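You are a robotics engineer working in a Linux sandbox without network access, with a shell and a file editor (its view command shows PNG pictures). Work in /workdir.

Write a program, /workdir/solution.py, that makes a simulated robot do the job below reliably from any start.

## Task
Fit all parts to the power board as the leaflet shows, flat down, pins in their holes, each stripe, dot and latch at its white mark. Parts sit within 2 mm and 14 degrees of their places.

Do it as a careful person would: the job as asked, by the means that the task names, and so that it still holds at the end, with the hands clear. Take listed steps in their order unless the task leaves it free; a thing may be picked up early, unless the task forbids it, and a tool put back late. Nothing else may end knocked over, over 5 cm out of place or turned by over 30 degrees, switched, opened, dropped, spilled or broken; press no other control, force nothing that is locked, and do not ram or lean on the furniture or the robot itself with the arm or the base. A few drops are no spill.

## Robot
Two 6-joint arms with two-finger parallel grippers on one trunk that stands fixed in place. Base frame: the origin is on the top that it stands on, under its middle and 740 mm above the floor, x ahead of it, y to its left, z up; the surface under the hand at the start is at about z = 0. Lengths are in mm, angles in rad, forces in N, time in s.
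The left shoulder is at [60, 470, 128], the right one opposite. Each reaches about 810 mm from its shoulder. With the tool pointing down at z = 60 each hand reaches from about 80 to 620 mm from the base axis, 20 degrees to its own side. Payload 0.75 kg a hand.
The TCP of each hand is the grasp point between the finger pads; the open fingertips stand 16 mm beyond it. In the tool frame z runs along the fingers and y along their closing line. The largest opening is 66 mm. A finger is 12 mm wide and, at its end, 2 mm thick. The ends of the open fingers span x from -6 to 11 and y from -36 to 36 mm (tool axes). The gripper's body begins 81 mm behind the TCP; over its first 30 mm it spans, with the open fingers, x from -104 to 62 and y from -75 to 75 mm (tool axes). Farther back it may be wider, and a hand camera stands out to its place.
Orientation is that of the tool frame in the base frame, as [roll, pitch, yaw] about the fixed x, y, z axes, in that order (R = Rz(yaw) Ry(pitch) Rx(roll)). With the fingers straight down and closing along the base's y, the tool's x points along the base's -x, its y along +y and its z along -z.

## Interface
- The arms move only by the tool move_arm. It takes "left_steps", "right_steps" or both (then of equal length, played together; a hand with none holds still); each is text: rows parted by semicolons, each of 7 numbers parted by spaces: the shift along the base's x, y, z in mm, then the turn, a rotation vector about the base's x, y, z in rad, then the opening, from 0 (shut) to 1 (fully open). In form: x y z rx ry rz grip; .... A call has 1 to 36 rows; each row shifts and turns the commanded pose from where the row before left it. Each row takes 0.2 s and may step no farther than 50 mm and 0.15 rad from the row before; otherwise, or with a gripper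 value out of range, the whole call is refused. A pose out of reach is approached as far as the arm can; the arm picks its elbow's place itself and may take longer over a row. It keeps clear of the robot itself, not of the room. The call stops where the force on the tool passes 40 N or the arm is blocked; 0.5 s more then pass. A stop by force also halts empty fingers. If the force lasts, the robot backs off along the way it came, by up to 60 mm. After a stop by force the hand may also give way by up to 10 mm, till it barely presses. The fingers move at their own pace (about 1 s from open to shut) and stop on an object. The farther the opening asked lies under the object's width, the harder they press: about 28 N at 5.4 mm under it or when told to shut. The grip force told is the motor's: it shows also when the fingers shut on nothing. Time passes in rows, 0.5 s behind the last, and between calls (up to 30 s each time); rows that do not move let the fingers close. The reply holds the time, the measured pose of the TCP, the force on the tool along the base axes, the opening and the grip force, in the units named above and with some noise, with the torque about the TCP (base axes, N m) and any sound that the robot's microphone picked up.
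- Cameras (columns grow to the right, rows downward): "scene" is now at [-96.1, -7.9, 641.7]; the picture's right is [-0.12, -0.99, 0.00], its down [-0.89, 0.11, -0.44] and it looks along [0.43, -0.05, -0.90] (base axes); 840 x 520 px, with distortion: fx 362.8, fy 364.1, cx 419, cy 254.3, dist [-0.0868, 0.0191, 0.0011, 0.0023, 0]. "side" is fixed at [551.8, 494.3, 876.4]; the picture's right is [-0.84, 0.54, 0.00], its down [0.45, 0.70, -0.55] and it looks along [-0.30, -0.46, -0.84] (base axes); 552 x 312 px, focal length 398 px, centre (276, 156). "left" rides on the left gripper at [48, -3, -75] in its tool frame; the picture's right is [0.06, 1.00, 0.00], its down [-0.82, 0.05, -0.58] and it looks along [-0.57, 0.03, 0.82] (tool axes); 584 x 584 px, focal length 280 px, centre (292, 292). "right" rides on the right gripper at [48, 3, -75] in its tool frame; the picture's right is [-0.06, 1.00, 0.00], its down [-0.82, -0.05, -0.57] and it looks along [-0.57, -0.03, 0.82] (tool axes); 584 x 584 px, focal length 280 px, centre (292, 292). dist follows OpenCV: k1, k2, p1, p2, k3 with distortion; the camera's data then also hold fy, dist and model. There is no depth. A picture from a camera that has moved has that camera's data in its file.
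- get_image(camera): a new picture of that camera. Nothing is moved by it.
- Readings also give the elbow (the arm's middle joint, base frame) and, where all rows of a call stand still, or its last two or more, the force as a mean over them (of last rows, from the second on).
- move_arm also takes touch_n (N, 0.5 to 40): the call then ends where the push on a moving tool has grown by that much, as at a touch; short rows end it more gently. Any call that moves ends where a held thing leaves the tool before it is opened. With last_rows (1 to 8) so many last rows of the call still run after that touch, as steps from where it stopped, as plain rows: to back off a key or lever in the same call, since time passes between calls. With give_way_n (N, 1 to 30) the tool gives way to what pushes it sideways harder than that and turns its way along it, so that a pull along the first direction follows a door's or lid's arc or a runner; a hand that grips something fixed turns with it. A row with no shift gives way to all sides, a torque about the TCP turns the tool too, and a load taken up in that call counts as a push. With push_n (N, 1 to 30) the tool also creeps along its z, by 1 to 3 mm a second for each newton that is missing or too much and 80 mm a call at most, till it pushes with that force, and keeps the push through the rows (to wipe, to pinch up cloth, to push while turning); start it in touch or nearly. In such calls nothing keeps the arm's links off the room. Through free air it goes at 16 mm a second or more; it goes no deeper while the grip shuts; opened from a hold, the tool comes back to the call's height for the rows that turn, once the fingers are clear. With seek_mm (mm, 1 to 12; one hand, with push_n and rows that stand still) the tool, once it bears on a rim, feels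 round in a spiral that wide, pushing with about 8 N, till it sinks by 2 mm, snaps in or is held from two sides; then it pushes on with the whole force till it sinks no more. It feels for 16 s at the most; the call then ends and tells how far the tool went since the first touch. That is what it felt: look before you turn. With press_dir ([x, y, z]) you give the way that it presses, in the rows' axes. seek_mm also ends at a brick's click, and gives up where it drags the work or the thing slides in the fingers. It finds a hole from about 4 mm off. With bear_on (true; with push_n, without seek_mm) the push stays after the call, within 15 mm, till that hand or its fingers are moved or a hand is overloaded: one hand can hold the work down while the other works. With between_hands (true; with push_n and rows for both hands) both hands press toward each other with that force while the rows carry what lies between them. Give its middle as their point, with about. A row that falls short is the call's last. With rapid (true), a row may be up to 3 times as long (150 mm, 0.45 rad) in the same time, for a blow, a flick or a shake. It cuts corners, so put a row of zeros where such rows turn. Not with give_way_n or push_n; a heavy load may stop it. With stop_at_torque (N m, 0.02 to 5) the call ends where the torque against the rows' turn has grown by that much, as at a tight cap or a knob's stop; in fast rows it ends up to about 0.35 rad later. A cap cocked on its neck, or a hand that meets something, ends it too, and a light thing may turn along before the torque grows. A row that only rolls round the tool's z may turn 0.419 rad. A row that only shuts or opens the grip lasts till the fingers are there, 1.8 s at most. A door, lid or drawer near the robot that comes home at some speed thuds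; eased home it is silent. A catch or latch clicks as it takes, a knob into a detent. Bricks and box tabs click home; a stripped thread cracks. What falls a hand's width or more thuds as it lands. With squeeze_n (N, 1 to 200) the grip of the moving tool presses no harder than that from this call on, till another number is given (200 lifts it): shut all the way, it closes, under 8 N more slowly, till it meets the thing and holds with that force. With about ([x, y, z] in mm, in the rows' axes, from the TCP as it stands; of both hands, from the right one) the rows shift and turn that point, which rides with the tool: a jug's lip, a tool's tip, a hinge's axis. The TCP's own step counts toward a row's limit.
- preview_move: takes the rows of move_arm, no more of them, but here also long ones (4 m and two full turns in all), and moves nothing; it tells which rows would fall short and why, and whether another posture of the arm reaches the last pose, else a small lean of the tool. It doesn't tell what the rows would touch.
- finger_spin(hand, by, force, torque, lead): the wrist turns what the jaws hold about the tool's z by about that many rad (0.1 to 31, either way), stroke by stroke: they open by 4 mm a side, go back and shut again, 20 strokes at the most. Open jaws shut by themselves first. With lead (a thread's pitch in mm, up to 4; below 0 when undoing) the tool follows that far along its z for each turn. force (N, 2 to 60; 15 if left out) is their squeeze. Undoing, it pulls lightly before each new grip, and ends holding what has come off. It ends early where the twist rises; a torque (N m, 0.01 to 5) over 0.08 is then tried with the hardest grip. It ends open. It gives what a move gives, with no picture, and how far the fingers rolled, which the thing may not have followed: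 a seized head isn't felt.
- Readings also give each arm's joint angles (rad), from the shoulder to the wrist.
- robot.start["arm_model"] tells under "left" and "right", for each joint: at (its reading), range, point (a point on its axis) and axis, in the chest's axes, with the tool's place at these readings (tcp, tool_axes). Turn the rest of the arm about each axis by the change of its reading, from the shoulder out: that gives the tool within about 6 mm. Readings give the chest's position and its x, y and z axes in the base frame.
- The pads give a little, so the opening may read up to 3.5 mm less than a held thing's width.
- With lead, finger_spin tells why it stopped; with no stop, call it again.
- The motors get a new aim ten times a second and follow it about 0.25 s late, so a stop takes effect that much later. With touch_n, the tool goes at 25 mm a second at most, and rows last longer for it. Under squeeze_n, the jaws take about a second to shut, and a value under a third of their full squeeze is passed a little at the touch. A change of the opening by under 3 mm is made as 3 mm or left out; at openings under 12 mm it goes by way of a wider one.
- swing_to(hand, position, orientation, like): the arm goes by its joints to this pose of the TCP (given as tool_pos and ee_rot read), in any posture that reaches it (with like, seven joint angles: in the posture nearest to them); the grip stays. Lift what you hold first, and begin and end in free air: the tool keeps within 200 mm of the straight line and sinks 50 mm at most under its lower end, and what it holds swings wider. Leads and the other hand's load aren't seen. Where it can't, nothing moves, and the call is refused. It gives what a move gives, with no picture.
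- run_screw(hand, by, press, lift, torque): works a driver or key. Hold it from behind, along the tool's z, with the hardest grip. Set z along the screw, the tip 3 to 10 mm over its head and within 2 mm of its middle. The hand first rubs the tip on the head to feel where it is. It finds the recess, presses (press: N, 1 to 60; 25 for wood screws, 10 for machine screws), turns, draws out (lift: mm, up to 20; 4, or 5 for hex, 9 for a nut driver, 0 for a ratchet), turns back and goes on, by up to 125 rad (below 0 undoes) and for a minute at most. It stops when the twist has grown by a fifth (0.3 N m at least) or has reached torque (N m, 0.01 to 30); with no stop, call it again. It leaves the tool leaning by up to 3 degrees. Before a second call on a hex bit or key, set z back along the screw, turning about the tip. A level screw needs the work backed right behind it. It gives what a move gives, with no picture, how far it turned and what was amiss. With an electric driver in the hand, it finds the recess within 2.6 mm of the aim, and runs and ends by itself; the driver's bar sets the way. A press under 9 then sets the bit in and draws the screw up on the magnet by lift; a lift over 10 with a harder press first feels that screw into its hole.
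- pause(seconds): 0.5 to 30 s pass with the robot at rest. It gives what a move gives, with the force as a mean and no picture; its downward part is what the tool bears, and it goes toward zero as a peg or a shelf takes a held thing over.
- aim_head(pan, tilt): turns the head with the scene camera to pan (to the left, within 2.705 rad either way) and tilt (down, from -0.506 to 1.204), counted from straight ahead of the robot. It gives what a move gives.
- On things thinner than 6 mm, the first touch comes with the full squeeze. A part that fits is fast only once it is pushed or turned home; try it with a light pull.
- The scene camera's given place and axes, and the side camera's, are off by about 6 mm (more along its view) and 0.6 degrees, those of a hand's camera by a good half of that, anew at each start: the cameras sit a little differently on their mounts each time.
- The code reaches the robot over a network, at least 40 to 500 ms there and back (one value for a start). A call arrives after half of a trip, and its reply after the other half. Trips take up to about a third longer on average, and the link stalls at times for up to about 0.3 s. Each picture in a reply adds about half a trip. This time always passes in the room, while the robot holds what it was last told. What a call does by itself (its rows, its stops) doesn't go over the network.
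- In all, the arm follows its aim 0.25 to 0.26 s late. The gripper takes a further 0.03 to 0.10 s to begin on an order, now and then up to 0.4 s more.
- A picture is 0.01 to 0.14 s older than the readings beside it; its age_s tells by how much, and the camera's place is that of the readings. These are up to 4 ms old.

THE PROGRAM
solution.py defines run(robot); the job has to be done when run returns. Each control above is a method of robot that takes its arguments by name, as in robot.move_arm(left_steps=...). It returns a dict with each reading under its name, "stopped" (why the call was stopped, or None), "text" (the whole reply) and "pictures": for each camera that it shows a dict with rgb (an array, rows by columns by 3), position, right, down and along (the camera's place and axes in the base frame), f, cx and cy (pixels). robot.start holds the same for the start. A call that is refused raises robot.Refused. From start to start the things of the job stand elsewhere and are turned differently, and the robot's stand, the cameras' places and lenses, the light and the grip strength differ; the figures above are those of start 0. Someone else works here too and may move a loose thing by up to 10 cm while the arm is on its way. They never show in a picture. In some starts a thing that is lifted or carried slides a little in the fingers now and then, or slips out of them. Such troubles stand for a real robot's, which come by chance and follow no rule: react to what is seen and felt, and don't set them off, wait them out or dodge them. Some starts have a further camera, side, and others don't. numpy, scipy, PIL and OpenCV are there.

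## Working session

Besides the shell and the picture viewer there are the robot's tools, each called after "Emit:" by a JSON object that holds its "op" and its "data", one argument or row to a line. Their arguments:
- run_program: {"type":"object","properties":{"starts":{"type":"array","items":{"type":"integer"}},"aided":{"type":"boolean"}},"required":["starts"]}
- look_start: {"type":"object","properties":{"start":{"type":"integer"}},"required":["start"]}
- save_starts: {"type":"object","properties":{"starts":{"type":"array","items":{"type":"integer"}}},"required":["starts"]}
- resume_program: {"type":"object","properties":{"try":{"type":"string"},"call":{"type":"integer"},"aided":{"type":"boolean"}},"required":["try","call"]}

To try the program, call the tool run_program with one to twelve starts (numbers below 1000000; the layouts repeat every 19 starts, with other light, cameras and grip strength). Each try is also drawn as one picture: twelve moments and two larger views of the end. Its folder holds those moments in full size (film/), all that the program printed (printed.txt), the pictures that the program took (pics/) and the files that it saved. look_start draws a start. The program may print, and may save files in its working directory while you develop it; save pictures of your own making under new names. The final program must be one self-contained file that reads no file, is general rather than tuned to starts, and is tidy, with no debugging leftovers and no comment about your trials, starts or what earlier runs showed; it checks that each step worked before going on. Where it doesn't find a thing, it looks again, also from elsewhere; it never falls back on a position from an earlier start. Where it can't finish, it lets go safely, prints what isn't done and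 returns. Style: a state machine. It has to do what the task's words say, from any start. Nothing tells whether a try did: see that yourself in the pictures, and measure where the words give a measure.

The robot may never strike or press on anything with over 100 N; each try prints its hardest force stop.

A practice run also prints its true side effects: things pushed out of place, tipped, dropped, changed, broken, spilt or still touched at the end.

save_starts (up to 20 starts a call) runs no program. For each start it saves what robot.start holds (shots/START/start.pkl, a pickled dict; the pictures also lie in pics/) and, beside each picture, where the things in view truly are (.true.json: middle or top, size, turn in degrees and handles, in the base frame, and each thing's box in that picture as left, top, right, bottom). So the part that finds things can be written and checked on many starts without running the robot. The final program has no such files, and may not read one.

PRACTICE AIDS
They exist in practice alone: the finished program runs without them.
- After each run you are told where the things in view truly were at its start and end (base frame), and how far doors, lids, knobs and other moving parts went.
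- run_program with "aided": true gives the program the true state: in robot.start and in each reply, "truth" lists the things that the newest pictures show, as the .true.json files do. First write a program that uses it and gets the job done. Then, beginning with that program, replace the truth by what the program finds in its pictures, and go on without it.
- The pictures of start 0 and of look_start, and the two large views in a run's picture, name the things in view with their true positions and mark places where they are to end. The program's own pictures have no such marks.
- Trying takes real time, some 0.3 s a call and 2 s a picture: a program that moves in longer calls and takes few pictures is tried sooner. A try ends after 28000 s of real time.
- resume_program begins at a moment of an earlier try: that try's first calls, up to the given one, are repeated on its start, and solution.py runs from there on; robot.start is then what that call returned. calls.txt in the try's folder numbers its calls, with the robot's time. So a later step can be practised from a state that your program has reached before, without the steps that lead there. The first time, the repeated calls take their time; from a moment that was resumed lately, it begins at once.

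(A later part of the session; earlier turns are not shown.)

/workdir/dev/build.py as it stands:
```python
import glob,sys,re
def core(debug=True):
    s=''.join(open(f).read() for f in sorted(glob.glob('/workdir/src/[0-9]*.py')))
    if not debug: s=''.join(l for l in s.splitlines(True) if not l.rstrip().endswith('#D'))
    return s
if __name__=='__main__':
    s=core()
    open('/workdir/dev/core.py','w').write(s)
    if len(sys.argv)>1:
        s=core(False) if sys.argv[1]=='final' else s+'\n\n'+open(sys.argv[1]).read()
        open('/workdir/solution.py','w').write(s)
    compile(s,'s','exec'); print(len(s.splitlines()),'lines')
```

```bash
cd /workdir; cat src/55_survey.py src/45_room.py
```

```text
# ---------------------------------------------------------------- finding the station and the parts

def balance(views, board):
    """The gains that give the board its usual brown in one camera's views."""
    points = carry(board, np.transpose(grid(np.arange(-110, 111, 7), np.arange(-65, 66, 7), [0])))
    colours = []
    for view in views:
        pixels = view.project(points)
        x, y = pixels[view.holds(pixels)].round().astype(int).T
        colours.append(view.rgb[y, x][~finger_mask(view, 3)[y, x]])
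    return BOARD_BROWN / np.median(np.vstack(colours), axis=0)


def mosaic(views, plane, half, step, measure):
    """A measure of the colours on a plane, averaged over the views by how well they show it."""
    total, weights = 0.0, 1e-3
    for view in views:
        flat, valid = view.flatten(view.rgb, plane, half, step)
        hidden, _ = view.flatten(finger_mask(view, 6).astype(np.uint8), plane, half, step)
        ray = view.pose[:3, 3] - plane[:3, 3]
        weight = (valid & (hidden == 0)) * (250 * ray[2] / (ray @ ray)) ** 4
        total, weights = total + weight * measure(flat), weights + weight
    return (total / weights).astype(np.float32)


def find_station(views, step, angles):
    """The pose at which the two foams cover most of the pink in the views, and the share that is pink."""
    plane, half, pink = pose(p=(330, 0, FOAM_Z)), np.array([300, 460]), 0.0
    is_pink = likelihood('foam') > sum(likelihood(colour) for colour in ('table', 'mat', 'paper', 'board', 'cloth'))
    for view in views:
        votes = np.where(is_pink[tone_bins(view.rgb * view.gain)], 1, -1) * ~finger_mask(view, 3)
        flat, valid = view.flatten(votes.astype(np.float32), plane, half, step)
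        pink = pink + flat * valid
    pink, best = pink.clip(-1, 1), (-np.inf, None)
    middle, size, apart = half / step, 2 * np.round(np.array(FOAM_HALF) / step).astype(int) + 1, round(FOAM_Y / step)
    for angle in angles:
        turned = cv2.warpAffine(pink, cv2.getRotationMatrix2D(middle, math.degrees(angle), 1), pink.shape[::-1])
        cover = cv2.blur(turned, size, borderType=cv2.BORDER_CONSTANT)
        _, score, _, at = cv2.minMaxLoc(cover[2 * apart:] + cover[:-2 * apart])
        if score > best[0]:
            shift = (np.add(at, (0, apart)) - middle) * step - (FOAM_X, 0)
            best = score, plane @ pose(rz(angle)) @ pose(p=(*shift, -FOAM_Z))
    return best[1], best[0] / 4 + 0.5


# The slits that the left and the right foam have for pins, each by its middle and its extent.
SLITS = {
    1: [(-85, 54, 0, 8), (0, 54, 22.5, 0), (85, 56.5, 26, 0), (85, 49.5, 11, 0), (-85, 0, 22.5, 0), (-5, 0, 0, 13),
        (5, 0, 0, 13), (85, 0, 0, 10), (-83, -49, 10, 0), (-7, -54, 0, 10), (7, -54, 0, 10), (73, -54, 0, 20),
        (97, -54, 0, 15)],
    -1: [(-85, 54, 0, 6), (0, 54, 0, 5), (87.5, 54, 0, 26), (80.5, 54, 0, 11), (-85, 0, 5, 0), (0, 0, 5, 0),
         (-85, -54, 0, 12), (0, -54, 0, 5), (85, -54, 0, 18)],
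}


def find_slits(views, station, side):
    """The slits of one foam, laid over the dark lines in the views, as blocks with their x along them."""
    plane, step = station @ pose(p=(FOAM_X, side * FOAM_Y, FOAM_Z)), 0.5
    dark = mosaic(views, plane, FOAM_HALF, step, lambda flat: (1 - flat / (cv2.medianBlur(flat, 21) + 1.0))[..., 0].clip(0))
    dark = cv2.GaussianBlur(dark, (0, 0), 1.5)
    points = np.array([(x + t * dx, y + t * dy, 0) for x, y, dx, dy in SLITS[side] for t in np.linspace(-0.5, 0.5, 7)])
    best = pose()
    for reach in (8, 1.5, 0.4):
        x, y, angle = grid(*[np.linspace(-reach, reach, 17)] * 3)
        trials = best @ pose(rz(angle / 300), np.c_[x, y, 0 * x])
        pixels = ((carry(trials, points)[..., :2] + FOAM_HALF) / step).astype(np.float32)
        best = trials[cv2.remap(dark, pixels, None, cv2.INTER_CUBIC).sum(1).argmax()]
    note('slits', best[:2, 3], '%.2f' % np.degrees(yaw_of(best)), '%.2f' % cv2.remap(dark, pixels, None, cv2.INTER_CUBIC).mean(1).max()) #D
    return [Block(plane @ best @ pose(rz(math.atan2(dy, dx)), (x, y, 0)), ((dx + dy) / 2 + 1.2, 1.2, 4))
            for x, y, dx, dy in SLITS[side]]


@functools.cache
def likelihood_of(shape):
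    """How often a kind of part shows each tone."""
    shares = np.bincount(shape.paint, shape.areas) / shape.areas.sum()
    return sum(share * likelihood(colour) for share, colour in zip(shares, shape.colours))


# The kinds in the order in which they are sought, the large and the striking first; the last four look alike.
KINDS = ['large transformer', 'relay', 'backlight connector', 'small transformer', 'bulk capacitor', 'line choke',
         'heat sink', 'film capacitor', 'output connector', 'mains connector', 'drum choke', 'small capacitor']


def identify(views, shape, centre, slack, floor, rng, guesses=(), rivals=True):
    """The part that lies near centre: of this kind, unless one that looks alike fits better."""
    best = locate(views, shape, centre, slack, floor, rng, guesses)
    if rivals and shape.kind in KINDS[-4:] and best.quality > 1:
        for rival in [shapes()[kind] for kind in KINDS[-4:] if kind != shape.kind]:
            fit = locate(views, rival, carry(best.pose, shape.middle), 3, floor, rng)
            if fit.score > best.score:
                shape, best = rival, fit
    return Part(shape, best.pose, best.quality)


def views_of(views, point, radius, count=4):
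    """The views that show this point best, each from another side."""
    ranked, rim = [], point + radius * np.r_[np.eye(3), -np.eye(3)]
    for view in views:
        pixels, ray = view.project(rim), view.pose[:3, 3] - point
        if view.holds(pixels).all() and ray[2] > 0.45 * norm(ray):
            x, y = pixels.astype(int).T
            if finger_mask(view, 3)[y, x].sum() < 2:
                ranked.append((norm(ray), view))
    chosen = []
    while ranked and len(chosen) < count:
        sides = np.array([unit(view.pose[:3, 3] - point) for view in chosen] + [-EZ])
        costs = [distance * (1 + (sides @ unit(view.pose[:3, 3] - point)).max().clip(0) ** 8)
                 for distance, view in ranked]
        chosen.append(ranked.pop(int(np.argmin(costs)))[1])
    return chosen


class Chart:
    """The tones that some views show just above the floors of the work area."""
    STEP, HEIGHT = 2.0, 6.0

    def __init__(self, room, views):
        self.views = views
        x, y = np.meshgrid(np.arange(-20, 580, self.STEP), np.arange(-540, 500, self.STEP))
        self.points = np.stack([x, y, 0 * x], -1)
        self.points[..., 2] = room.floor_at(self.points) + self.HEIGHT
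        self.free = np.min([block.distance(self.points) for block in room.fixtures()], axis=0) > 1
        self.layers = []
        for view in views:
            pixels = view.project(self.points).astype(np.float32)
            open_ = cv2.remap((~finger_mask(view, 4)).astype(np.uint8), pixels, None, cv2.INTER_NEAREST)
            rays = view.pose[:3, 3] - self.points
            weight = open_ * self.free * ((rays[..., 2] / lengths(rays) - 0.45).clip(0) * 300 / lengths(rays))
            rgb = cv2.remap(cv2.GaussianBlur(view.rgb, (0, 0), 0.6), pixels, None, cv2.INTER_LINEAR) * view.gain
            seen = rgb[weight > 0]
            other = 0.6 * tone_shares(seen) + 0.2 * tone_shares(seen[::3, None] * [[0.8], [0.62]]) + 0.2 * backdrop()
            self.layers.append((tone_bins(seen), other + 4e-6, weight > 0, weight[weight > 0].astype(np.float32)))

    def spots(self, shape, known):
        """The places outside the known blocks that look most like this kind of part, the best first."""
        votes, weights = np.zeros(self.free.shape, np.float32), np.full(self.free.shape, 0.1, np.float32)
        for bins, other, where, weight in self.layers:
            votes[where] += weight * (np.log((likelihood_of(shape)[bins] + 2e-6) / other[bins]).clip(-2, 4) + 2)
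            weights[where] += weight
        votes *= clearance(known, self.points[..., None, :]) > 3
        votes = cv2.GaussianBlur(votes / weights, (0, 0), 0.3 * shape.radius / self.STEP)
        reach = round((shape.radius + 10) / self.STEP)
        ring = cv2.circle(np.zeros((2 * reach + 1,) * 2, np.uint8), (reach, reach), reach, 1)
        votes -= 0.3 * cv2.dilate(votes, ring)
        peaks = (votes == cv2.dilate(votes, np.ones((11, 11), np.uint8))) & (votes > 0.3)
        return self.points[peaks][np.argsort(-votes[peaks])]

    def find(self, shape, count, known, rng):
        """As many as count parts of this kind outside the known blocks, and others that were met on the way."""
        found = []
        for rank, spot in enumerate(self.spots(shape, known)[:count + 7]):
            views, floor = views_of(self.views, spot, shape.radius), spot[2] - self.HEIGHT
            least = 3.1 if rank < count + 2 else 2.2
            if views and sum(part.shape is shape and part.quality > least for part in found) < count:
                part = identify(views, shape, np.r_[spot[:2], floor + np.median(shape.size) / 2], 8, floor, rng)
                if (part.quality > (1.1 if part.shape is shape else 2) and part.middle[2] > floor - 8
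                        and clearance(known, part.middle[None]) > 2):
                    found.append(part)
        kept = []
        for part in sorted(found, key=lambda part: -part.quality):
            if all(norm(part.middle - other.middle) > shape.radius for other in kept):
                kept.append(part)
        return [part for part in kept if part.shape is shape][:count] + [p for p in kept if p.shape is not shape]


# ---------------------------------------------------------------- what is in the way

MAT_Z, FOAM_Z = 8.0, 14.0
MAT_HALF, FOAM_HALF, FOAM_X, FOAM_Y = (150.0, 320.0), (119.0, 81.0), -5.0, 235.0
LEAFLET = pose(ry(math.radians(30)), (168.5, 0, 0))  # on the station, with its x into the sheet
AMPLE = 15.0  # a clearance that is as good as any


@dataclass
class Block:
    """A box or, if round, a drum about its z axis."""
    pose: np.ndarray
    half: np.ndarray
    round: bool = False

    def __post_init__(self):
        self.half = np.array(self.half, float)
        self.span = abs(self.pose[:3, :3]) @ self.half

    def distance(self, points):
        """How far the points are outside; negative inside."""
        local = abs((points - self.pose[:3, 3]) @ self.pose[:3, :3])
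        if self.round:
            local[..., 0], local[..., 1] = np.hypot(local[..., 0], local[..., 1]), 0
        local -= self.half
        return lengths(local.clip(0)) + local.max(-1).clip(None, 0)


def slab(frame, half, top, at=(0, 0), is_round=False):
    """A block that reaches from far under the table up to top."""
    return Block(pose(rz(yaw_of(frame)), (*carry(frame, (*at, 0))[:2], top - 1000)), (*half, 1000), is_round)


def clearance(blocks, points, radii=0.0):
    """The least gap between the blocks and each set of balls, up to AMPLE."""
    flat = points.reshape(-1, 3)
    radii = np.broadcast_to(radii, points.shape[:-1]).ravel()
    low, high = (np.ascontiguousarray(flat.T + sign * (radii + AMPLE)) for sign in (-1, 1))
    gaps = np.full(len(flat), AMPLE)
    for block in blocks:
        near = np.flatnonzero(low[2] < block.pose[2, 3] + block.span[2])
        for axis in (0, 1):
            middle, span = block.pose[axis, 3], block.span[axis]
            near = near[(low[axis, near] < middle + span) & (high[axis, near] > middle - span)]
        if len(near):
            gaps[near] = np.minimum(gaps[near], block.distance(flat[near]) - radii[near])
    return gaps.reshape(points.shape[:-1]).min(-1)


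@functools.cache
def hand_balls():
    """Balls that cover the shut hand and its margin: places, radii and how each moves as it opens."""
    balls = []
    for sign, back in itertools.product((-1, 1), (0, 3, 7, 11, 16, 22, 29, 37, 46, 56, 66, 76, 87)):
        half = min(5.5 + 0.33 * back, 25)
        balls += [(FINGER_X + x, sign * y, FINGER_TIP - back, 0.05 * back, sign / 2)
                  for x in np.linspace(-half, half, 3 if back < 10 else 4) for y in (0.07 * back, 2 + 0.28 * back)]
    rail = [*zip(*grid((-25, -8, 10, 27), np.linspace(-76, 76, 11), [-71])),
            *zip(*grid((-25, 27), np.linspace(-76, 76, 7), [-105]))]
    camera = zip(*grid((38, 60), (-10, 10), (-70, -95)))
    housing = [(x, y, z) for x, z in ((-45, -100), (-62, -97), (-75, -91), (-87, -86), (-97, -102), (-106, -117),
                                      (-85, -130)) for y in (-23, -8, 8, 23)]
    balls += [(*point, 4, 0) for point in (*rail, *camera, *housing)]
    balls += [(0, 0, z, 42, 0) for z in (-130, -165, -200, -235)]
    balls = np.array(balls, float)
    return balls[:, :3], balls[:, 3], balls[:, 4:] * EY


@dataclass(eq=False)
class Part:
    shape: Shape
    pose: np.ndarray
    quality: float = 0.0  # of the fit that gave its pose
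    named: bool = False  # whether a close look has borne out its kind
    read: bool = False  # whether its way round was read from above
    spun: bool = True  # whether its turn about its own axis is known
    place: Place = None  # once it is fitted

    @property
    def middle(self):
        return carry(self.pose, self.shape.middle)

    @property
    def block(self):
        if self.quality < 2 and not self.named:
            return Block(pose(p=self.middle), (self.shape.radius, self.shape.radius, self.shape.radius), True)
        low, high = self.shape.hull.min(0), self.shape.hull.max(0)
        return Block(self.pose @ pose(p=(low + high) / 2), (high - low) / 2, self.shape.round)


class Room:
    """The work station, the board and the parts, as far as they are known."""

    def __init__(self, station, board):
        self.station, self.board, self.parts, self.slits = station, board, [], []
        self.failures = []  # the tool's poses at which a step went wrong

    def shift_board(self, board):
        self.board = board
        for part in self.parts:
            if part.place:
                part.pose = board @ part.place.pose

    def floors(self):
        """The table, the mat, the two foams and the board in its holder."""
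        return [slab(pose(), (2000, 2000), 0), slab(self.station, MAT_HALF, MAT_Z),
                *(slab(self.station, FOAM_HALF, FOAM_Z, (FOAM_X, y)) for y in (-FOAM_Y, FOAM_Y)),
                slab(self.board, BOARD_HALF + 14, BOARD_Z)]

    def floor_at(self, points):
        below = np.asarray(points) * [1, 1, 0] - 20 * EZ
        return np.max([(floor.pose[2, 3] + floor.half[2]) * (floor.distance(below) < 0)
                       for floor in self.floors()], axis=0)

    def fixtures(self):
        """The leaflets, the wall, the rag, the board's clamps, the camera's pole and the arms' feet."""
        return [Block(self.station @ LEAFLET @ pose(p=(200, 0, 0)), (200, 2000, 2000)),
                slab(self.station, (2000, 200), 900, (0, -765)),
                slab(self.station, (150, 120), 45, (0, 510)),
                *(slab(self.board, (7, 7), BOARD_Z + 5, at) for at in corners_of(*-BOARD_HALF, *BOARD_HALF)),
                Block(pose(), (42, 42, 2000), True), slab(pose(), (56, 56), 25, is_round=True),
                *(slab(pose(p=shoulder(side)), (110, 110), 170, is_round=True) for side in SIDES.values())]

    def blocks(self, *without):
        return self.floors() + self.fixtures() + [part.block for part in self.parts if part not in without]
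```

```bash
cd /workdir; cat src/60_plan.py; cat dev/harness.py; cat dev/go.sh
```

```text
# ---------------------------------------------------------------- planning grips and rests

HOVER = 40.0  # how far from its goal the hand begins to go down
PICK_ROOM, BOARD_ROOM = 11.0, 7.0  # how much wider than a part the fingers open


def shortfall(value, wanted, scale, least):
    """A cost that grows as a value falls under what is wanted, and is endless under the least."""
    return np.where(value < least, np.inf, ((wanted - value).clip(0) / scale) ** 2)


def crowding(gaps):
    return shortfall(gaps, 4.5, 2.0, 1.2)


def way_out(tools):
    """The steepest direction in which the fingers can leave what lies between them."""
    return unit(EZ - tools[..., 2:3, 1] * tools[..., :3, 1])


def grips_on(shape, frames, leans, asides, depths, slants=np.eye(3)):
    """Poses of the tool in the part's frame, and costs for how little of the part their pads cover.

    The fingers close along the frames' y, lean about it, and end so far beside and beyond the part's middle."""
    leaning, tips = ry(leans) @ DOWN, np.c_[asides, 0 * asides, depths]
    faces = np.sqrt(shape.size ** 2 @ frames ** 2) / 2 - 3
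    faces[shape.round & (abs(frames[:, 2, 1]) < 0.5), 0] = 0
    dots = np.transpose(grid((-1, 0, 1), [0], np.linspace(-1, 1, 15))) * faces[:, None] @ leaning - tips[:, None]
    inside, back = 5.5 - abs(dots[..., 0]), -dots[..., 2]
    costs = (shortfall(np.minimum(inside, back).max(1), 3.5, 1.5, 1.5) + shortfall((back * (inside > 0)).max(1), 6, 3, 2)
             + (depths / 10) ** 2 + (asides / 6) ** 2)
    R = frames @ leaning @ slants
    across = R[:, :, 1] @ (shape.hull - shape.middle).T
    tips += np.outer((across.max(1) + across.min(1)) / 2, EY) - (FINGER_X, 0, FINGER_TIP)
    return pose(R, shape.middle + np.einsum('nij,nj->ni', R, tips)), costs


def square_grips(shape, spin):
    """The grips that take a part squarely by two opposite sides: poses, costs and room."""
    leans = np.radians([10, 20, 30, 38, 44, 50, 60, 75, 90, 105, 120, 130, 136, 142, 150, 165])
    spins, leans, depths = grid(spin + np.arange(0, 6.2, np.pi / (4 if shape.round else 2)),
                                [0, *leans, *-leans, np.pi], (-7, -5, -3, -1.5, 0, 1.5, 3.5))
    grips, costs = grips_on(shape, rz(spins), leans, 0 * depths, depths)
    return grips[costs < np.inf], costs[costs < np.inf], np.full(np.isfinite(costs).sum(), PICK_ROOM)


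def makeshift_grips(part, rng, count=30000):
    """Grips at random for a part that lies awkwardly: aslant, off its middle, narrow or by its ends."""
    shape, by_ends = part.shape, rng.random(count) < 0.3
    spins = rng.uniform(0, 2 * np.pi, count) if shape.round else rng.integers(0, 4, count) * np.pi / 2
    frames, leans = rz(spins) @ rx(by_ends * rng.choice([-0.5, 0.5], count) * np.pi), rng.uniform(-np.pi, np.pi, count)
    some = (frames @ ry(leans))[:, :, 2] @ part.pose[2, :3] > 0.55
    count = some.sum()
    slants = rng.normal(0, 0.2, (count, 3)) * (1, 0, 1) * rng.random((count, 1)) ** 0.5
    asides = rng.normal(0, shape.radius / 6, count)
    grips, costs = grips_on(shape, frames[some], leans[some], asides, rng.uniform(-0.6 * shape.radius, 4, count),
                            Rotation.from_rotvec(slants).as_matrix())
    rooms = rng.uniform(5, PICK_ROOM, count)
    costs += 1 + by_ends[some] + (lengths(slants) / 0.22) ** 2 + ((PICK_ROOM - rooms) / 4) ** 2
    return grips[costs < np.inf], costs[costs < np.inf], rooms[costs < np.inf]


def width_in(shape, grips):
    """The part's width between the fingers."""
    return np.ptp(grips[..., :3, 1] @ shape.hull.T, axis=-1)


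@dataclass
class Step:
    """An arm takes the part with this grip and opening, and brings it to the pose end."""
    arm: Arm
    grip: np.ndarray
    opening: float
    end: np.ndarray
    final: bool
    cost: float


class Planner:
    """Finds the cheapest chain of grips and rests that brings a part to its place.

    The stops are poses of the part: where it is, its place, and rests. The cost of having an arm at a stop
    with a grip is guessed at first, and checked against the room once a chain would use it."""
    REST, UNCHECKED = 3.0, 0.25

    def __init__(self, room, arms, part, place, holder=None, rng=None):
        """With a holder, the part is in that arm's hand; with rng, makeshift grips are tried as well."""
        self.room, self.arms, self.part, self.shape, self.holder = room, arms, part, part.shape, holder
        self.blocks, self.goals = room.blocks(part), range(1, 2 + self.shape.two_way)
        level = holder.tool[:3, :2].T @ part.pose[:3, :3] if holder else [np.cross(EZ, part.pose[2, :3])]
        x, y, _ = min(level, key=lambda axis: abs(axis[2]))
        self.spin = math.atan2(y, x) if self.shape.round else 0.0
        square = square_grips(self.shape, self.spin)
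        if holder:
            once = [inv(part.pose) @ holder.tool], [0], [PICK_ROOM]
        else:
            once = self.best_of(*makeshift_grips(part, rng)) if rng else [column[:0] for column in square]
        self.begin(*(np.concatenate(columns) for columns in zip(square, once)))
        self.again = np.r_[square[1], np.full(len(once[1]), np.inf)].astype(np.float32)
        self.add(room.board @ place.pose @ pose(rz((np.array(self.goals) - 1) * np.pi)), BOARD_Z,
                 shortfall(-self.grips[:, 2, 2], 1, 1, 0.84) ** 0.5 * 30)

    def begin(self, grips, costs, rooms):
        self.grips, self.first, self.rooms, self.widths = grips, costs, rooms, width_in(self.shape, grips)
        self.stops, self.checked = self.part.pose[None], set()
        self.costs = self.guess(self.stops, np.where(rooms + self.widths < FULL_OPENING, 0, np.inf)[None])

    def best_of(self, grips, costs, rooms):
        self.begin(grips, costs, rooms)
        for a in range(len(self.arms)):
            self.check(0, a)
        best = np.unique(np.argsort(self.costs[0] + costs)[:, :60])
        return grips[best], costs[best], rooms[best]

    def hand(self, some, room):
        points, radii, spread = hand_balls()
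        return points + spread * (self.widths[some] + room)[:, None, None], radii

    def guess(self, stops, bare):
        """The costs at these stops, given those that don't depend on the arm."""
        bare = bare + shortfall(-stops[:, 2, :3] @ self.grips[:, :3, 2].T, 1, 0.4, 0.55) + self.UNCHECKED
        stop, grip = np.nonzero(bare < np.inf)
        costs = np.full((len(stops), len(self.arms), len(self.grips)), np.inf, np.float32)
        for first in range(0, len(stop), 10000):
            s, g = stop[first:first + 10000], grip[first:first + 10000]
            for a, arm in enumerate(self.arms):
                costs[s, a, g] = bare[s, g] + arm.strain(arm.joints_for(stops[s] @ self.grips[g]))
        return costs

    def add(self, stops, floors, extra=0.0):
        points, radii = self.hand(slice(None), BOARD_ROOM)
        points = carry(self.grips, points)
        ups, which = np.unique((stops[:, 2] - np.outer(floors, [0, 0, 0, 1])).round(3), axis=0, return_inverse=True)
        bare = np.array([crowding((points @ up[:3] + up[3] - radii).min(1)) for up in ups])[which]
        self.stops, self.costs = np.r_[self.stops, stops], np.r_[self.costs, self.guess(stops, bare + extra)]

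    def check(self, stop, a):
        arm, feasible = self.arms[a], np.flatnonzero(self.costs[stop, a] < np.inf)
        floor = self.room.floor_at(carry(self.stops[stop], self.shape.middle)) if stop else -100
        for some in np.split(feasible, range(300, len(feasible), 300)) if len(feasible) else ():
            tools = self.stops[stop] @ self.grips[some]
            points, radii = self.hand(some, BOARD_ROOM if stop in self.goals else self.rooms[some])
            points, out = carry(tools, points), way_out(tools)
            gaps = np.min([clearance(self.blocks, points, radii), arm.limb_clearance(self.blocks, arm.joints_for(tools)),
                           clearance(self.blocks, points + 15 * out[:, None], radii)], axis=0)
            extra = crowding(gaps) - crowding((points[..., 2] - radii).min(1) - floor).clip(0, 10) - self.UNCHECKED
            for failure in self.room.failures:
                extra += 3 * np.exp(-(((tools - failure) / (0.4, 0.4, 0.4, 10)) ** 2).sum((1, 2)))
            self.costs[stop, a, some] += extra + 0.3 * arm.strain(arm.joints_for(moved(tools, HOVER * out)))
        self.checked.add((stop, a))

    def free_round(self, points):
        """How much room the part would have at these points of the floor."""
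        things = self.room.fixtures() + [part.block for part in self.room.parts if part is not self.part]
        return np.min([block.distance(points + 6 * EZ) for block in things], axis=0) - self.shape.radius

    def spots(self, xs, ys, count):
        """Places of the station that are level, clear of other things and apart from each other."""
        points = carry(self.room.station, np.transpose(grid(xs, ys, [0])))
        points[:, 2] = self.room.floor_at(points)
        ring = (self.shape.radius + 2) * rz(np.arange(8) * np.pi / 4)[:, :, 0]
        level = (self.room.floor_at(points[:, None] + ring) == points[:, 2:]).all(1) & (points[:, 2] < BOARD_Z)
        for slit in self.room.slits:
            level &= slit.distance(points) > self.shape.radius
        free = self.free_round(points)
        merit = np.where(level & (free > 9), free.clip(0, 45) - 0.15 * lengths(points - self.room.board[:3, 3]), -np.inf)
        chosen = []
        while len(chosen) < count and merit.max() > -np.inf:
            chosen.append(points[merit.argmax()])
            merit[lengths(points - chosen[-1]) < 45] = -np.inf
        return chosen

    def add_rests(self, spots, downs, extra=0.0):
        """Adds the part's poses at these spots, with each of these directions of its own down."""
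        stops, floors, middle = [], [], self.shape.middle
        for spot, down in itertools.product(spots, downs):
            R = rz(np.arange(12) * np.pi / 6) @ turn_onto(down, -EZ)
            stops += list(pose(R, spot + ((self.shape.hull - middle) @ down).max() * EZ - R @ middle))
            floors += [spot[2]] * len(R)
        if stops:
            self.add(np.array(stops), floors, extra)

    def add_slits(self):
        """Adds the poses in which the part stands on the foam with its pins in slits."""
        pins, stops, slack = np.insert(PINS[self.shape.kind], 2, 0, axis=1), [], []
        for slit, angle in itertools.product(self.room.slits, (0, np.pi)):
            T = slit.pose @ pose(rz(angle)) @ pose(p=-pins[0] * EY)
            sunk = np.min([other.distance(carry(T, pins)) for other in self.room.slits], axis=0) < -0.6
            if sunk.all() and self.free_round(T[:3, 3]) > 0:
                stops.append(T)
                slack.append(slit.half[0] + pins[0, 0])
        pins_hidden = unit(carry(self.grips, self.arms[0].mount[:3, 3]) - self.shape.middle)[:, 2] > 0.45
        if stops:
            self.add(np.array(stops), np.full(len(stops), FOAM_Z),
                     shortfall(np.array(slack), 3.5, 3, 0)[:, None] + 6 * (pins_hidden & self.shape.blank))

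    def chain(self):
        """The cost of the cheapest chain by what is known, and its stops, arms and grips."""
        rests, upright = self.costs[self.goals.stop:], self.stops[self.goals.stop:, 2, 2] > 0.9
        onward, from_rests = [self.costs[self.goals].min(0)], []
        for count in range(4 if len(rests) else 0):
            from_rests.append((rests + (onward[-1] + self.again)).min((1, 2)) + self.REST)
            from_rests[-1][upright & (not self.part.spun) if count else ~upright] = np.inf
            onward.append((rests + from_rests[-1][:, None, None]).min(0))
        taking = self.costs[0] + self.first
        if self.holder:
            taking[:] = np.inf
            taking[self.arms.index(self.holder), -1] = 0
        totals = taking + onward
        totals[:2 if not self.part.spun else 0 if self.part.read else 1] = np.inf
        count, a, g = np.unravel_index(totals.argmin(), totals.shape)
        links = [(0, a, g)]
        for left in reversed(range(count)):
            stop = self.goals.stop + (rests[:, a, g] + from_rests[left]).argmin()
            links.append((stop, a, g))
            a, g = np.unravel_index((self.costs[stop] + onward[left] + self.again).argmin(), taking.shape)
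            links.append((stop, a, g))
        return totals.min(), links + [(1 + self.costs[self.goals, a, g].argmin(), a, g)]

    def solve(self):
        while True:
            cost, links = self.chain()
            unchecked = {link[:2] for link in links[bool(self.holder):]} - self.checked
            if cost == np.inf or not unchecked:
                return cost, links
            for stop, a in unchecked:
                self.check(stop, a)

    def first_step(self):
        """The first step of the cheapest chain; its cost is endless if there is none."""
        cost, links = self.solve()
        foam = [spot for side in (-1, 1) for spot in
                self.spots(FOAM_X + np.arange(-100, 101, 10), side * FOAM_Y + np.arange(-60, 61, 10), 6)]
        near = self.spots(np.arange(-200, -90, 10), np.arange(-150, 151, 10), 4)
        if cost > self.REST + 0.5:
            if self.shape.stands:
                self.add_rests(foam + near, [-EZ])
            else:
                self.add_slits()
            cost, links = self.solve()
        if cost > 2 * self.REST + 3:
            for down in (EX, -EX, EY, -EY, EZ):
                steady = any(down @ side > 0.5 for side in self.shape.sides)
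                self.add_rests(near + foam[::3], [rz(self.spin) @ down], 0 if steady else 0.7)
            cost, links = self.solve()
        self.links = links #D
        stop, a, g = links[1]
        return Step(self.arms[a], self.grips[g], self.widths[g] + self.rooms[g], self.stops[stop], stop in self.goals, cost)


def plan(room, arms, part, place, rng):
    """The first step for a part that lies loose."""
    step = Planner(room, arms, part, place).first_step()
    if step.cost > 11:
        step = min(step, Planner(room, arms, part, place, rng=rng).first_step(), key=lambda step: step.cost)
    return step
import pickle, time, os, glob, traceback
np.set_printoptions(precision=1,suppress=True,linewidth=190)
class Spy:
    def __init__(s,robot): s.r=robot; s.start=robot.start; s.Refused=robot.Refused; s.n=0; s.t=robot.start['time_s']
    def __getattr__(s,name):
        def f(**k):
            s.n+=1; out=getattr(s.r,name)(**k); s.truth=out.get('truth') or getattr(s,'truth0',None); s.truth0=s.truth; s.t=out.get('time_s',s.t)
            if REC and 'left_tool_pos' in out: pickle.dump(('call',s.n,name,k,{a:b for a,b in out.items() if a not in('pictures','text','truth')}),REC)
            if out.get('stopped') or 'out of reach' in out.get('text',''): note('STOP',str(out.get('stopped'))[:150],'REACH' if 'out of reach' in out['text'] else '')
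            return out
        return f
SPY=None; OUT=None; REC=None; T0=time.time(); STOP_AFTER=int(os.environ.get('STOP_AFTER',99))
def dump(job):
    ix=lambda L,x: None if x not in L else L.index(x)
    return dict(arms=[{k:v for k,v in a.__dict__.items() if k not in('robot','reply')} for a in job.arms],slits=[(b.pose,b.half) for b in job.room.slits],failures=job.room.failures,station=job.room.station,board=job.room.board,
        parts=[dict(p.__dict__,shape=p.shape.kind,place=ix(PLACES,p.place)) for p in job.room.parts],arm=ix(job.arms,job.arm),place=ix(PLACES,job.place),part=ix(job.room.parts,job.part),
        hold=job.hold,step=job.step and dict(job.step.__dict__,arm=job.arms.index(job.step.arm)),extra=getattr(job,'dump_extra',lambda:None)())
def load(job,d):
    at=lambda L,i: None if i is None else L[i]
    for a,v in zip(job.arms,d['arms']): a.__dict__.update(v)
    job.room=Room(d['station'],d['board']); job.room.parts=[Part(**dict(p,shape=shapes()[p['shape']],place=at(PLACES,p['place']))) for p in d['parts']]
    job.room.slits=[Block(*b) for b in d['slits']]; job.room.failures=d['failures']
    job.arm,job.place,job.part,job.hold=at(job.arms,d['arm']),at(PLACES,d['place']),at(job.room.parts,d['part']),d['hold']
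    job.step=d['step'] and Step(**dict(d['step'],arm=job.arms[d['step']['arm']]))
def note(*a,view=None,arm=None,fit=None,state=None,job=None):
    if SPY is None: return
    if view is not None: pickle.dump(('view',SPY.n,arm,{k:v for k,v in view.__dict__.items() if k!='rgb'}),REC)
    if fit is not None: pickle.dump(('fit',SPY.n,a[0],fit),REC)
    if state is not None:
        a=('==',state.__name__,job.place.label if job.place else '','t=%.0f cpu=%.0f real=%.0f'%(SPY.t,time.process_time(),time.time()-T0))
        if job.room and job.room.parts: pickle.dump(('state',SPY.n,SPY.t,state.__name__,dump(job)),REC)
        if state.__name__=='choose' and sum(bool(p.place) for p in job.room.parts)>=LIMIT: raise SystemExit
        if time.time()-T0>REAL or os.path.exists('/workdir/STOP'): raise SystemExit
    if a: print(SPY.n,*[np.array(x) if isinstance(x,list) and x and isinstance(x[0],float) else x for x in a],file=OUT,flush=True)
    REC.flush()
def records(run):
    f=open(f'/workdir/runs/{run}/rec.pkl','rb')
    while True:
        try: yield pickle.load(f)
        except EOFError: return
def run(robot):
    global SPY,OUT,REC
    SPY=Spy(robot); OUT=open('out.txt','w'); REC=open('rec.pkl','wb'); job=Job(SPY)
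    if robot.start['time_s']>0:
        r=[r for r in records(RESUME[0]) if r[0]=='state' and r[1]==RESUME[1]][-1]; load(job,r[4]); SPY.n=r[1]; job.prepare=getattr(job,r[3])
    try: job.run()
    except SystemExit: pass
    except Exception: note('CRASH',traceback.format_exc()); print(traceback.format_exc()[-600:])
    print('fitted',sum(bool(p.place) for p in job.room.parts),'setbacks',sum(job.setbacks.values()),'cpu %.0f'%time.process_time())
#!/bin/bash
# go.sh LIMIT REAL [RUN CALL]
cd /workdir/dev; rm -f /workdir/STOP; (cat harness.py; echo "LIMIT=$1; REAL=$2; RESUME=('$3',${4:-0})"; cat ${5:-/dev/null}) > /workdir/tmp/h.py; python3 build.py /workdir/tmp/h.py
```

```bash
cd /workdir; cat src/40_vision.py; sed -n 1,110p src/30_parts.py
```

```text
# ---------------------------------------------------------------- finding a part's pose

FINGER_X, FINGER_TIP = 2.5, 16.0
EDGE_WORTH = 5.0  # of a millimetre of edge, against a square millimetre of colour


def finger(sign, opening, length=72.0):
    """The wedge of a finger in the tool frame."""
    rings = []
    for back in (0.0, length):
        half, inner, outer = 5.5 + 0.33 * back, opening / 2 + 0.07 * back, opening / 2 + 2 + 0.28 * back
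        rings.append(np.array([(x, sign * y, FINGER_TIP - back) for x, y in
                               corners_of(FINGER_X - half, inner, FINGER_X + half, outer)]))
    return Solid(*rings, ['black'] * 4, ('black', 'black'))


def finger_mask(view, margin):
    """The pixels that the view's own hand may cover."""
    mask = np.zeros(view.rgb.shape[:2], np.uint8)
    if view.tool is not None:
        for sign in (-1, 1):
            wedge = finger(sign, view.opening)
            root = wedge.high * [0.9, 1, 1] + [0, 0, -10]
            for corners in ((wedge.low, wedge.high), (wedge.high, root)):
                pixels = view.project(carry(view.tool, np.vstack(corners))).clip(-3000, 3000)
                cv2.fillConvexPoly(mask, cv2.convexHull(pixels.round().astype(np.int32)), 1)
        mask[int(0.93 * len(mask)):] = 1
    return cv2.dilate(mask, np.ones((2 * margin + 1,) * 2, np.uint8)) > 0


def head_on(facing):
    """A face's weight; at a flat angle it mirrors its surroundings and tells little."""
    return facing * (2 * facing).clip(0, 1)


class Patch:
    """The piece of a view round a part, and the odds of each of the part's colours in it."""

    def __init__(self, view, shape, centre, slack, floor=-10.0, held=False):
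        self.view, self.shape, self.eye, self.floor = view, shape, view.pose[:3, 3], floor
        self.scale = view.f / ((centre - self.eye) @ view.pose[:3, 2])
        middle, inner = view.project(centre), (shape.radius + slack) * self.scale
        half = int(inner + 12 * self.scale)
        self.corner = np.round(middle).astype(int) - half
        pixels = (self.corner + np.mgrid[:2 * half + 1, :2 * half + 1][::-1].transpose(1, 2, 0)).astype(np.float32)
        rgb = cv2.remap(view.rgb, pixels, None, cv2.INTER_NEAREST, borderMode=cv2.BORDER_REPLICATE) * view.gain
        covered = cv2.remap(finger_mask(view, 3).astype(np.uint8), pixels, None, cv2.INTER_NEAREST) > 0
        self.valid = (view.holds(pixels) & (~covered | held)).astype(np.float32)
        self.fingers = Blocker([finger(s, view.opening + 0.5) for s in (-1, 1)]) if held else None
        self.image = cv2.GaussianBlur(np.sqrt(rgb + 10).astype(np.float32), (0, 0), 0.6)
        rgb = cv2.GaussianBlur(rgb.astype(np.float32), (0, 0), 0.5)
        around = rgb[(np.linalg.norm(pixels - middle, axis=2) > inner) & (self.valid > 0)]
        other = (0.5 * tone_shares(around) + 0.3 * tone_shares(around[:, None] * [[0.8], [0.62], [0.45]])
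                 + 0.2 * backdrop() + 4e-6)
        bins = tone_bins(rgb)
        self.odds = np.array([np.log((likelihood(colour)[bins] + 2e-6) / other[bins]).clip(-3, 3)
                              for colour in shape.colours], np.float32)
        self.any = self.odds.max(0) * self.valid
        self.odds = (0.7 * self.odds + 0.3 * self.any) * self.valid

    def pixels(self, points):
        return self.view.project(points) - self.corner

    def read(self, image, pixels):
        return cv2.remap(image, np.atleast_3d(pixels).astype(np.float32), None, cv2.INTER_LINEAR)

    def clear(self, points):
        """Which points are in the picture and not behind the fingers that hold the part."""
        clear = self.read(self.valid, self.pixels(points)[None])[0] > 0.99
        if self.fingers:
            local, eye = carry(inv(self.view.tool), points), carry(inv(self.view.tool), self.eye)
            clear &= np.isinf(self.fingers.entries(local + 0.01 * (eye - local), eye - local))
        return clear

    def strokes(self):
        """How near each pixel is to an edge, for eight directions of the edge."""
        dx, dy = (cv2.Sobel(self.image, -1, k, 1 - k, ksize=1) for k in (1, 0))
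        angles = np.arange(8) * np.pi / 8
        maps = np.array([np.linalg.norm(math.cos(a) * dy - math.sin(a) * dx, axis=2) for a in angles])
        maps = (maps - 0.7 * np.roll(maps, 4, 0)).clip(0, 1)
        kernel = np.ones((3, 3), np.uint8)
        return np.array([cv2.GaussianBlur(cv2.dilate(m, kernel), (0, 0), 0.5 * self.scale) - 0.3
                         for m in maps]) * self.valid

    def rough_scores(self, turns, middles):
        """How well the part's colours and edges fit, for many poses at once."""
        shape, camera = self.shape, self.view.pose
        toward = np.einsum('nji,nj->ni', turns, self.eye - middles)
        toward /= np.linalg.norm(toward, axis=1, keepdims=True)
        free, edges, along, share = (s[np.argmax(toward @ shape.DIRECTIONS.T, axis=1)] for s in shape.sketches)
        R = (camera[:3, :3].T @ turns).astype(np.float32)
        origin = ((middles - turns @ shape.middle - self.eye) @ camera[:3, :3])[:, :, None].astype(np.float32)

        def cells(local):
            return (np.clip(local[:, k] / local[:, 2] * self.view.f + float(self.view.centre[k] - self.corner[k] + 0.5),
                            0, len(self.valid) - 1).astype(np.int32) for k in (0, 1))

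        x, y = cells(R @ shape.dots[shape.few].T.astype(np.float32) + origin)
        shown = free * head_on(toward @ shape.normals[shape.few].T) * (shape.areas.sum() / len(shape.few))
        colours = (self.odds[shape.paint[shape.few], y, x] * shown).sum(1)
        local, along = R @ edges + origin, R @ along
        x, y = cells(local)
        along = along[:, :2] * local[:, 2:] - local[:, :2] * along[:, 2:]
        way = (np.arctan2(along[:, 1], along[:, 0]) * (8 / np.pi) + 16.5).astype(np.int32) % 8
        return colours + EDGE_WORTH * share * self.strokes[way, y, x].sum(1)

    def features(self, T, reach):
        """The edges and pins that show at the pose T, and how strong such a line is across each."""
        points, along, weight, is_pin = self.shape.lines(carry(inv(T), self.eye))
        points = carry(T, points)
        pixels = self.pixels(points)
        along = self.pixels(points + along @ T[:3, :3].T) - pixels
        length = np.linalg.norm(along, axis=1) + 1e-6
        across = along[:, ::-1] * [1, -1] / length[:, None]
        weight = weight * np.maximum(length / self.scale, 0.5 * is_pin) * self.clear(points)
        weight[is_pin & (points[:, 2] < self.floor + 0.5)] = 0
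        beside = max(2, round(2.4 * self.scale))
        steps = 0.5 * np.arange(-reach - beside, reach + beside + 1)
        profile = self.read(self.image, pixels[:, None] + steps[:, None] * across[:, None])
        count = 2 * reach + 1

        def shifted(by):
            return profile[:, beside + by:beside + by + count]

        edge = np.linalg.norm(shifted(2) - shifted(-2), axis=2)
        ridge = np.sqrt(((shifted(0) - shifted(beside)) * (shifted(0) - shifted(-beside))).sum(2).clip(0))
        return points, across, weight, is_pin, np.where(is_pin[:, None], ridge, edge)

    def score(self, T):
        """How well colours, edges and pins fit at the pose T, and the area (mm2) that shows."""
        shape = self.shape
        dots = carry(T, shape.dots)
        shown = head_on(shape.seen(shape.dots, shape.normals, carry(inv(T), self.eye)))
        shown *= shape.areas * self.clear(dots)
        pixels = self.pixels(dots)[None]
        odds = np.array([self.read(odds, pixels)[0] for odds in self.odds])[shape.paint, np.arange(len(dots))]
        _, _, weight, is_pin, strength = self.features(T, 1)
        lines = np.minimum(strength.max(1) / np.where(is_pin, 1.2, 1.0), 1) - 0.4
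        return shown @ odds + EDGE_WORTH * weight @ (lines * np.where(is_pin, 1.5, 1)), shown.sum()


def snap(patches, T, doubt=(5, 5, 5, 0.5, 0.5, 0.5), axes=np.eye(3), reaches=(2.0, 1.2, 0.8, 0.6)):
    """Pulls the pose T onto the edges and pins in the patches; the doubt is along and about these axes."""
    shape, x = patches[0].shape, np.zeros(6)
    start, back = T @ pose(p=shape.middle), pose(p=-shape.middle)
    spread = np.kron(np.eye(2), T[:3, :3].T @ axes) * doubt
    stiff = inv(spread @ spread.T + np.diag([0, 0, 0, 0, 0, 0.02 * shape.round]))
    for reach in reaches:
        A, b, w = [], [], []
        for patch in patches:
            steps = max(3, round(2 * reach * patch.scale))
            points, across, weight, _, strength = patch.features(T, steps)
            offsets = np.arange(-steps, steps + 1)
            peaks = (strength[:, 1:-1] >= strength[:, :-2]) & (strength[:, 1:-1] > strength[:, 2:])
            merit = peaks * np.sqrt(strength[:, 1:-1]) * np.exp(-0.7 * (offsets[1:-1] / steps) ** 2)
            best, rows = merit.argmax(1) + 1, np.arange(len(points))
            before, top, after = (strength[rows, best + k] for k in (-1, 0, 1))
            found = offsets[best] + 0.5 * (before - after) / np.minimum(before - 2 * top + after, -1e-6)
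            here, pixels = start @ small(x), patch.pixels(points)
            shifts = [np.broadcast_to(axis, points.shape) for axis in here[:3, :3].T]
            shifts += [np.cross(axis, points - here[:3, 3]) for axis in here[:3, :3].T]
            A.append(np.array([((patch.pixels(points + 1e-3 * s) - pixels) * across).sum(1) for s in shifts]).T
                     * 1e3 / patch.scale)
            b.append(0.5 * found.clip(-steps, steps) / patch.scale)
            w.append(weight * peaks.any(1) * np.minimum(top, 1.5) ** 2)
        A, b, w = np.vstack(A), np.concatenate(b), np.concatenate(w)
        step = np.zeros(6)
        for width in (1.0, 0.6, 0.35, 0.25):
            trust = w / (1 + ((A @ step - b) / (width * reach)) ** 2) ** 2
            step = np.linalg.solve(A.T * trust @ A + stiff, A.T * trust @ b - stiff @ x)
        x += step
        T = start @ small(x) @ back
    return T


@dataclass
class Fit:
    pose: np.ndarray
    score: float
    quality: float  # the score for each mm2 that shows
    lead: float = 0.0  # over the best pose that is turned otherwise


def judge(patches, T):
    score, area = np.sum([patch.score(T) for patch in patches], axis=0)
    return Fit(T, score, score / max(area, 30))


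def follow(views, shape, T, doubt, axes=np.eye(3), floor=-10.0, held=False):
    """The fit of a part that is still close to the pose T."""
    patches = [Patch(view, shape, carry(T, shape.middle), 4, floor, held) for view in views]
    return judge(patches, snap(patches, T, doubt, axes))


def climb(patches, turns, middles, rounds, rng, tries=16):
    """Lets each of these poses wander to where the colours fit better."""
    rows = np.arange(len(turns))
    for shift, angle in rounds:
        spins = rng.normal(0, angle, (len(rows), tries, 3))
        shifts = rng.normal(0, shift, (len(rows), tries, 3))
        spins[:, :tries // 4 + 1], shifts[:, -tries // 4:], shifts[:, 0] = 0, 0, 0
        new_turns = Rotation.from_rotvec(spins.reshape(-1, 3)).as_matrix() @ np.repeat(turns, tries, 0)
        new_middles = (middles[:, None] + shifts).reshape(-1, 3)
        scores = sum(p.rough_scores(new_turns, new_middles) for p in patches)
        best = rows * tries + scores.reshape(-1, tries).argmax(1)
        turns, middles, scores = new_turns[best], new_middles[best], scores[best]
    order = np.argsort(-scores)
    return turns[order], middles[order]


def turned_by(shape, A, B, spin=True):
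    """The angle between two poses of a part, leaving out what makes no difference to it."""
    if shape.round and not spin:
        return math.acos(np.clip(A[:3, 2] @ B[:3, 2], -1, 1))
    return min(norm(turn_vector(A[:3, :3].T @ B[:3, :3] @ rz(a))) for a in (0, np.pi)[:1 + shape.two_way])


def middle_in(patches, centre, slack):
    """The point near centre round which the part's colours gather in all patches."""
    steps = np.arange(-slack, slack + 0.1, 1.5)
    points = centre + np.transpose(grid(steps, steps, np.arange(-6, 6.1, 1.5)))
    votes = sum(p.read(cv2.GaussianBlur(p.any.clip(-1), (0, 0), 0.35 * p.shape.radius * p.scale),
                       p.pixels(points).reshape(len(steps), -1, 2)) for p in patches)
    return points[votes.argmax()]


def distinct(shape, turns, middles, keep):
    """The first of these poses that differ, as many as keep."""
    poses = []
    for R, middle in zip(turns, middles):
        T = pose(R, middle - R @ shape.middle)
        if len(poses) < keep and all(turned_by(shape, T, other) > 0.35 or
                                     norm(middle - carry(other, shape.middle)) > 3.5 for other in poses):
            poses.append(T)
    return np.array(poses)


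@functools.cache
def trial_turns(count):
    """Turns at random, and many with a face about level, as things come to rest."""
    rng = np.random.default_rng(0)
    level = Rotation.from_euler('z', rng.uniform(0, 7, (count, 1))) * Rotation.create_group('O')[np.arange(count) % 24]
    return np.r_[level.as_matrix(), Rotation.random(count, rng).as_matrix()]


def locate(views, shape, centre, slack, floor, rng, guesses=(), held=False):
    """The pose of a part that lies within slack of centre, turned in any way."""
    centre = middle_in([Patch(view, shape, centre, slack, held=held) for view in views], centre, slack)
    patches = [Patch(view, shape, centre, 4, floor, held) for view in views]
    size = max(1.0, shape.radius / 15)

    def split(poses):
        return poses[:, :3, :3], poses[:, :3, :3] @ shape.middle + poses[:, :3, 3]

    turns = trial_turns(int(800 * size ** 3))
    middles = centre + rng.normal(0, 4 * size - 3.3, (len(turns), 3))
    order = np.argsort(-sum(p.rough_scores(turns, middles) for p in patches))[:int(70 * size ** 2)]
    found = climb(patches, turns[order], middles[order], [(1.5 * size, 0.15), (1.5, 0.12), (1, 0.1)], rng)
    starts, fits = distinct(shape, *found, 14), []
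    guessed = [judge(patches, snap(patches, T)) for T in guesses]
    for _ in range(4):
        found = climb(patches, *split(starts), [(1.2 * size, 0.12), (size, 0.08), (0.7, 0.06), (0.4, 0.04)], rng)
        news = [judge(patches, snap(patches, T)) for T in distinct(shape, *found, 4)]
        better = not fits or max(fit.score for fit in news) > 1.01 * fits[0].score
        fits, guessed = sorted(fits + news + guessed, key=lambda fit: -fit.score), []
        if not better:
            break
        starts = np.array([fits[0].pose @ alike for alike in shape.look_alikes] * 2)
    fits += [judge(patches, fits[0].pose @ alike) for alike in shape.look_alikes]
    best = judge(patches, snap(patches, max(fits, key=lambda fit: fit.score).pose))
    rivals = [fit.score for fit in fits if turned_by(shape, fit.pose, best.pose, spin=False) > 0.6]
    best.lead = (best.score - max(rivals, default=0)) / len(views)
    return best


# ---------------------------------------------------------------- the parts' shapes

PIN_LENGTH = 4.0


@dataclass
class Solid:
    """A convex solid between two rings of corners, with the colours of its sides and ends."""
    low: np.ndarray
    high: np.ndarray
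    sides: list
    ends: tuple
    smooth: bool = False

    def faces(self):
        """Corners, outward normal and colour of each side, then of the two ends."""
        middle = (self.low + self.high).mean(0) / 2
        rings = [np.array([self.low[k - 1], self.low[k], self.high[k], self.high[k - 1]])
                 for k in range(len(self.low))] + [self.low, self.high]
        for ring, colour in zip(rings, [*self.sides, *self.ends]):
            normal = unit(np.cross(ring[1] - ring[0], ring[2] - ring[1]))
            yield ring, normal * np.sign(normal @ (ring[0] - middle)), colour


def prism(outline, low, high, colour, axis=2, ends=None, smooth=False):
    rings = [np.insert(np.array(outline, float), axis, level, axis=1) for level in (low, high)]
    sides = [colour] * len(outline) if isinstance(colour, str) else colour
    return Solid(*rings, sides, ends or (sides[0], sides[0]), smooth)


def box(x0, x1, y0, y1, z0, z1, colour):
    return prism(corners_of(x0, y0, x1, y1), z0, z1, colour)


def drum(centre, radius, low, high, colour, axis=2, ends=None, count=24):
    angles = (np.arange(count) + 0.5) * 2 * np.pi / count
    outline = np.add(centre, radius * (1 + 3 / count ** 2) * np.c_[np.cos(angles), np.sin(angles)])
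    return prism(outline, low, high, colour, axis, ends, smooth=True)


class Blocker:
    """Tells where rays meet a set of solids."""

    def __init__(self, solids):
        faces = [list(solid.faces()) for solid in solids]
        self.normals = np.array([n for group in faces for _, n, _ in group], np.float32)
        self.levels = np.array([n @ ring[0] for group in faces for ring, n, _ in group], np.float32)
        self.firsts = np.cumsum([0] + [len(group) for group in faces[:-1]])

    def entries(self, origins, directions):
        """How far along each ray it enters a solid first; infinite where it meets none."""
        room = self.levels - origins.astype(np.float32) @ self.normals.T
        rate = directions.astype(np.float32) @ self.normals.T + np.float32(1e-9)
        reach = room / rate
        enter = np.maximum.reduceat(np.where(rate < 0, reach, 0), self.firsts, axis=1).clip(0)
        leave = np.minimum.reduceat(np.where(rate > 0, reach, np.inf), self.firsts, axis=1)
        return np.where(enter < leave, enter, np.inf).min(1)

    def inside(self, points, skin=0.0):
        """For each point and solid, whether the point lies in the solid."""
        return np.maximum.reduceat(points @ self.normals.T - self.levels, self.firsts, axis=1) < skin


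def spread_directions(count):
    k = np.arange(count) + 0.5
    z, angle = 1 - 2 * k / count, k * 2.399963
    return np.c_[np.sqrt(1 - z * z) * np.cos(angle), np.sqrt(1 - z * z) * np.sin(angle), z]


def even_pick(weights, count):
    total = np.cumsum(weights)
    return np.searchsorted(total, (np.arange(count) * 0.618034 + 0.3) % 1 * total[-1])


class Shape:
    """A kind of part, with its pins down from z = 0, as samples of its faces, edges and pins."""
    DIRECTIONS = spread_directions(150)

    def __init__(self, kind, solids, half, is_round=False, two_way=False, mark=(0, 0, 0, 0),
                 sides=(EX, -EX, EY, -EY), poor=1.7):
        self.kind, self.round, self.two_way, self.mark = kind, is_round, two_way, mark
        self.sides, self.poor = sides, poor  # that it lies well on; the quality under which a fit is doubted
        self.low, self.high = np.array(half[0], float), np.array(half[1], float)
        self.middle, self.size = (self.low + self.high) / 2, self.high - self.low
        self.radius = norm(self.size) / 2 + 1
        self.blank = is_round and two_way  # nothing but its pins tells its turn about its axis
        self.stands = np.ptp(PINS[kind], axis=0).min() >= 10  # on its own pins
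        self.blocker = Blocker(solids)
        self.pins = np.array([(x, y, z) for x, y in PINS[kind] for z in (-1.0, -1.8, -2.6, -3.2)])
        tips = [(x, y, -PIN_LENGTH) for x, y in PINS[kind]]
        self.hull = np.vstack([ring for solid in solids for ring in (solid.low, solid.high)] + [tips])
        self.hull = self.hull[ConvexHull(self.hull).vertices]
        self.bulk = Blocker(solids + [box(x - 0.6, x + 0.6, y - 0.6, y + 0.6, -PIN_LENGTH, 0, 'metal')
                                      for x, y in PINS[kind]])
        self.sample_faces(solids, max(1.0, self.radius / 16))
        self.sample_edges(solids, max(1.0, self.radius / 16))
        self.few = even_pick(self.areas, 200)
        self.sketches = [np.array(column) for column in zip(*map(self.sketch, self.DIRECTIONS))]

    def sample_faces(self, solids, pitch):
        samples = []
        for ring, normal, colour in (face for solid in solids for face in solid.faces()):
            u = unit(ring[1] - ring[0])
            axes = np.array([u, np.cross(normal, u)])
            flat = ((ring - ring[0]) @ axes.T).astype(np.float32)
            low, span = flat.min(0), np.ptp(flat, axis=0)
            if span.min() < 0.3:
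                continue
```

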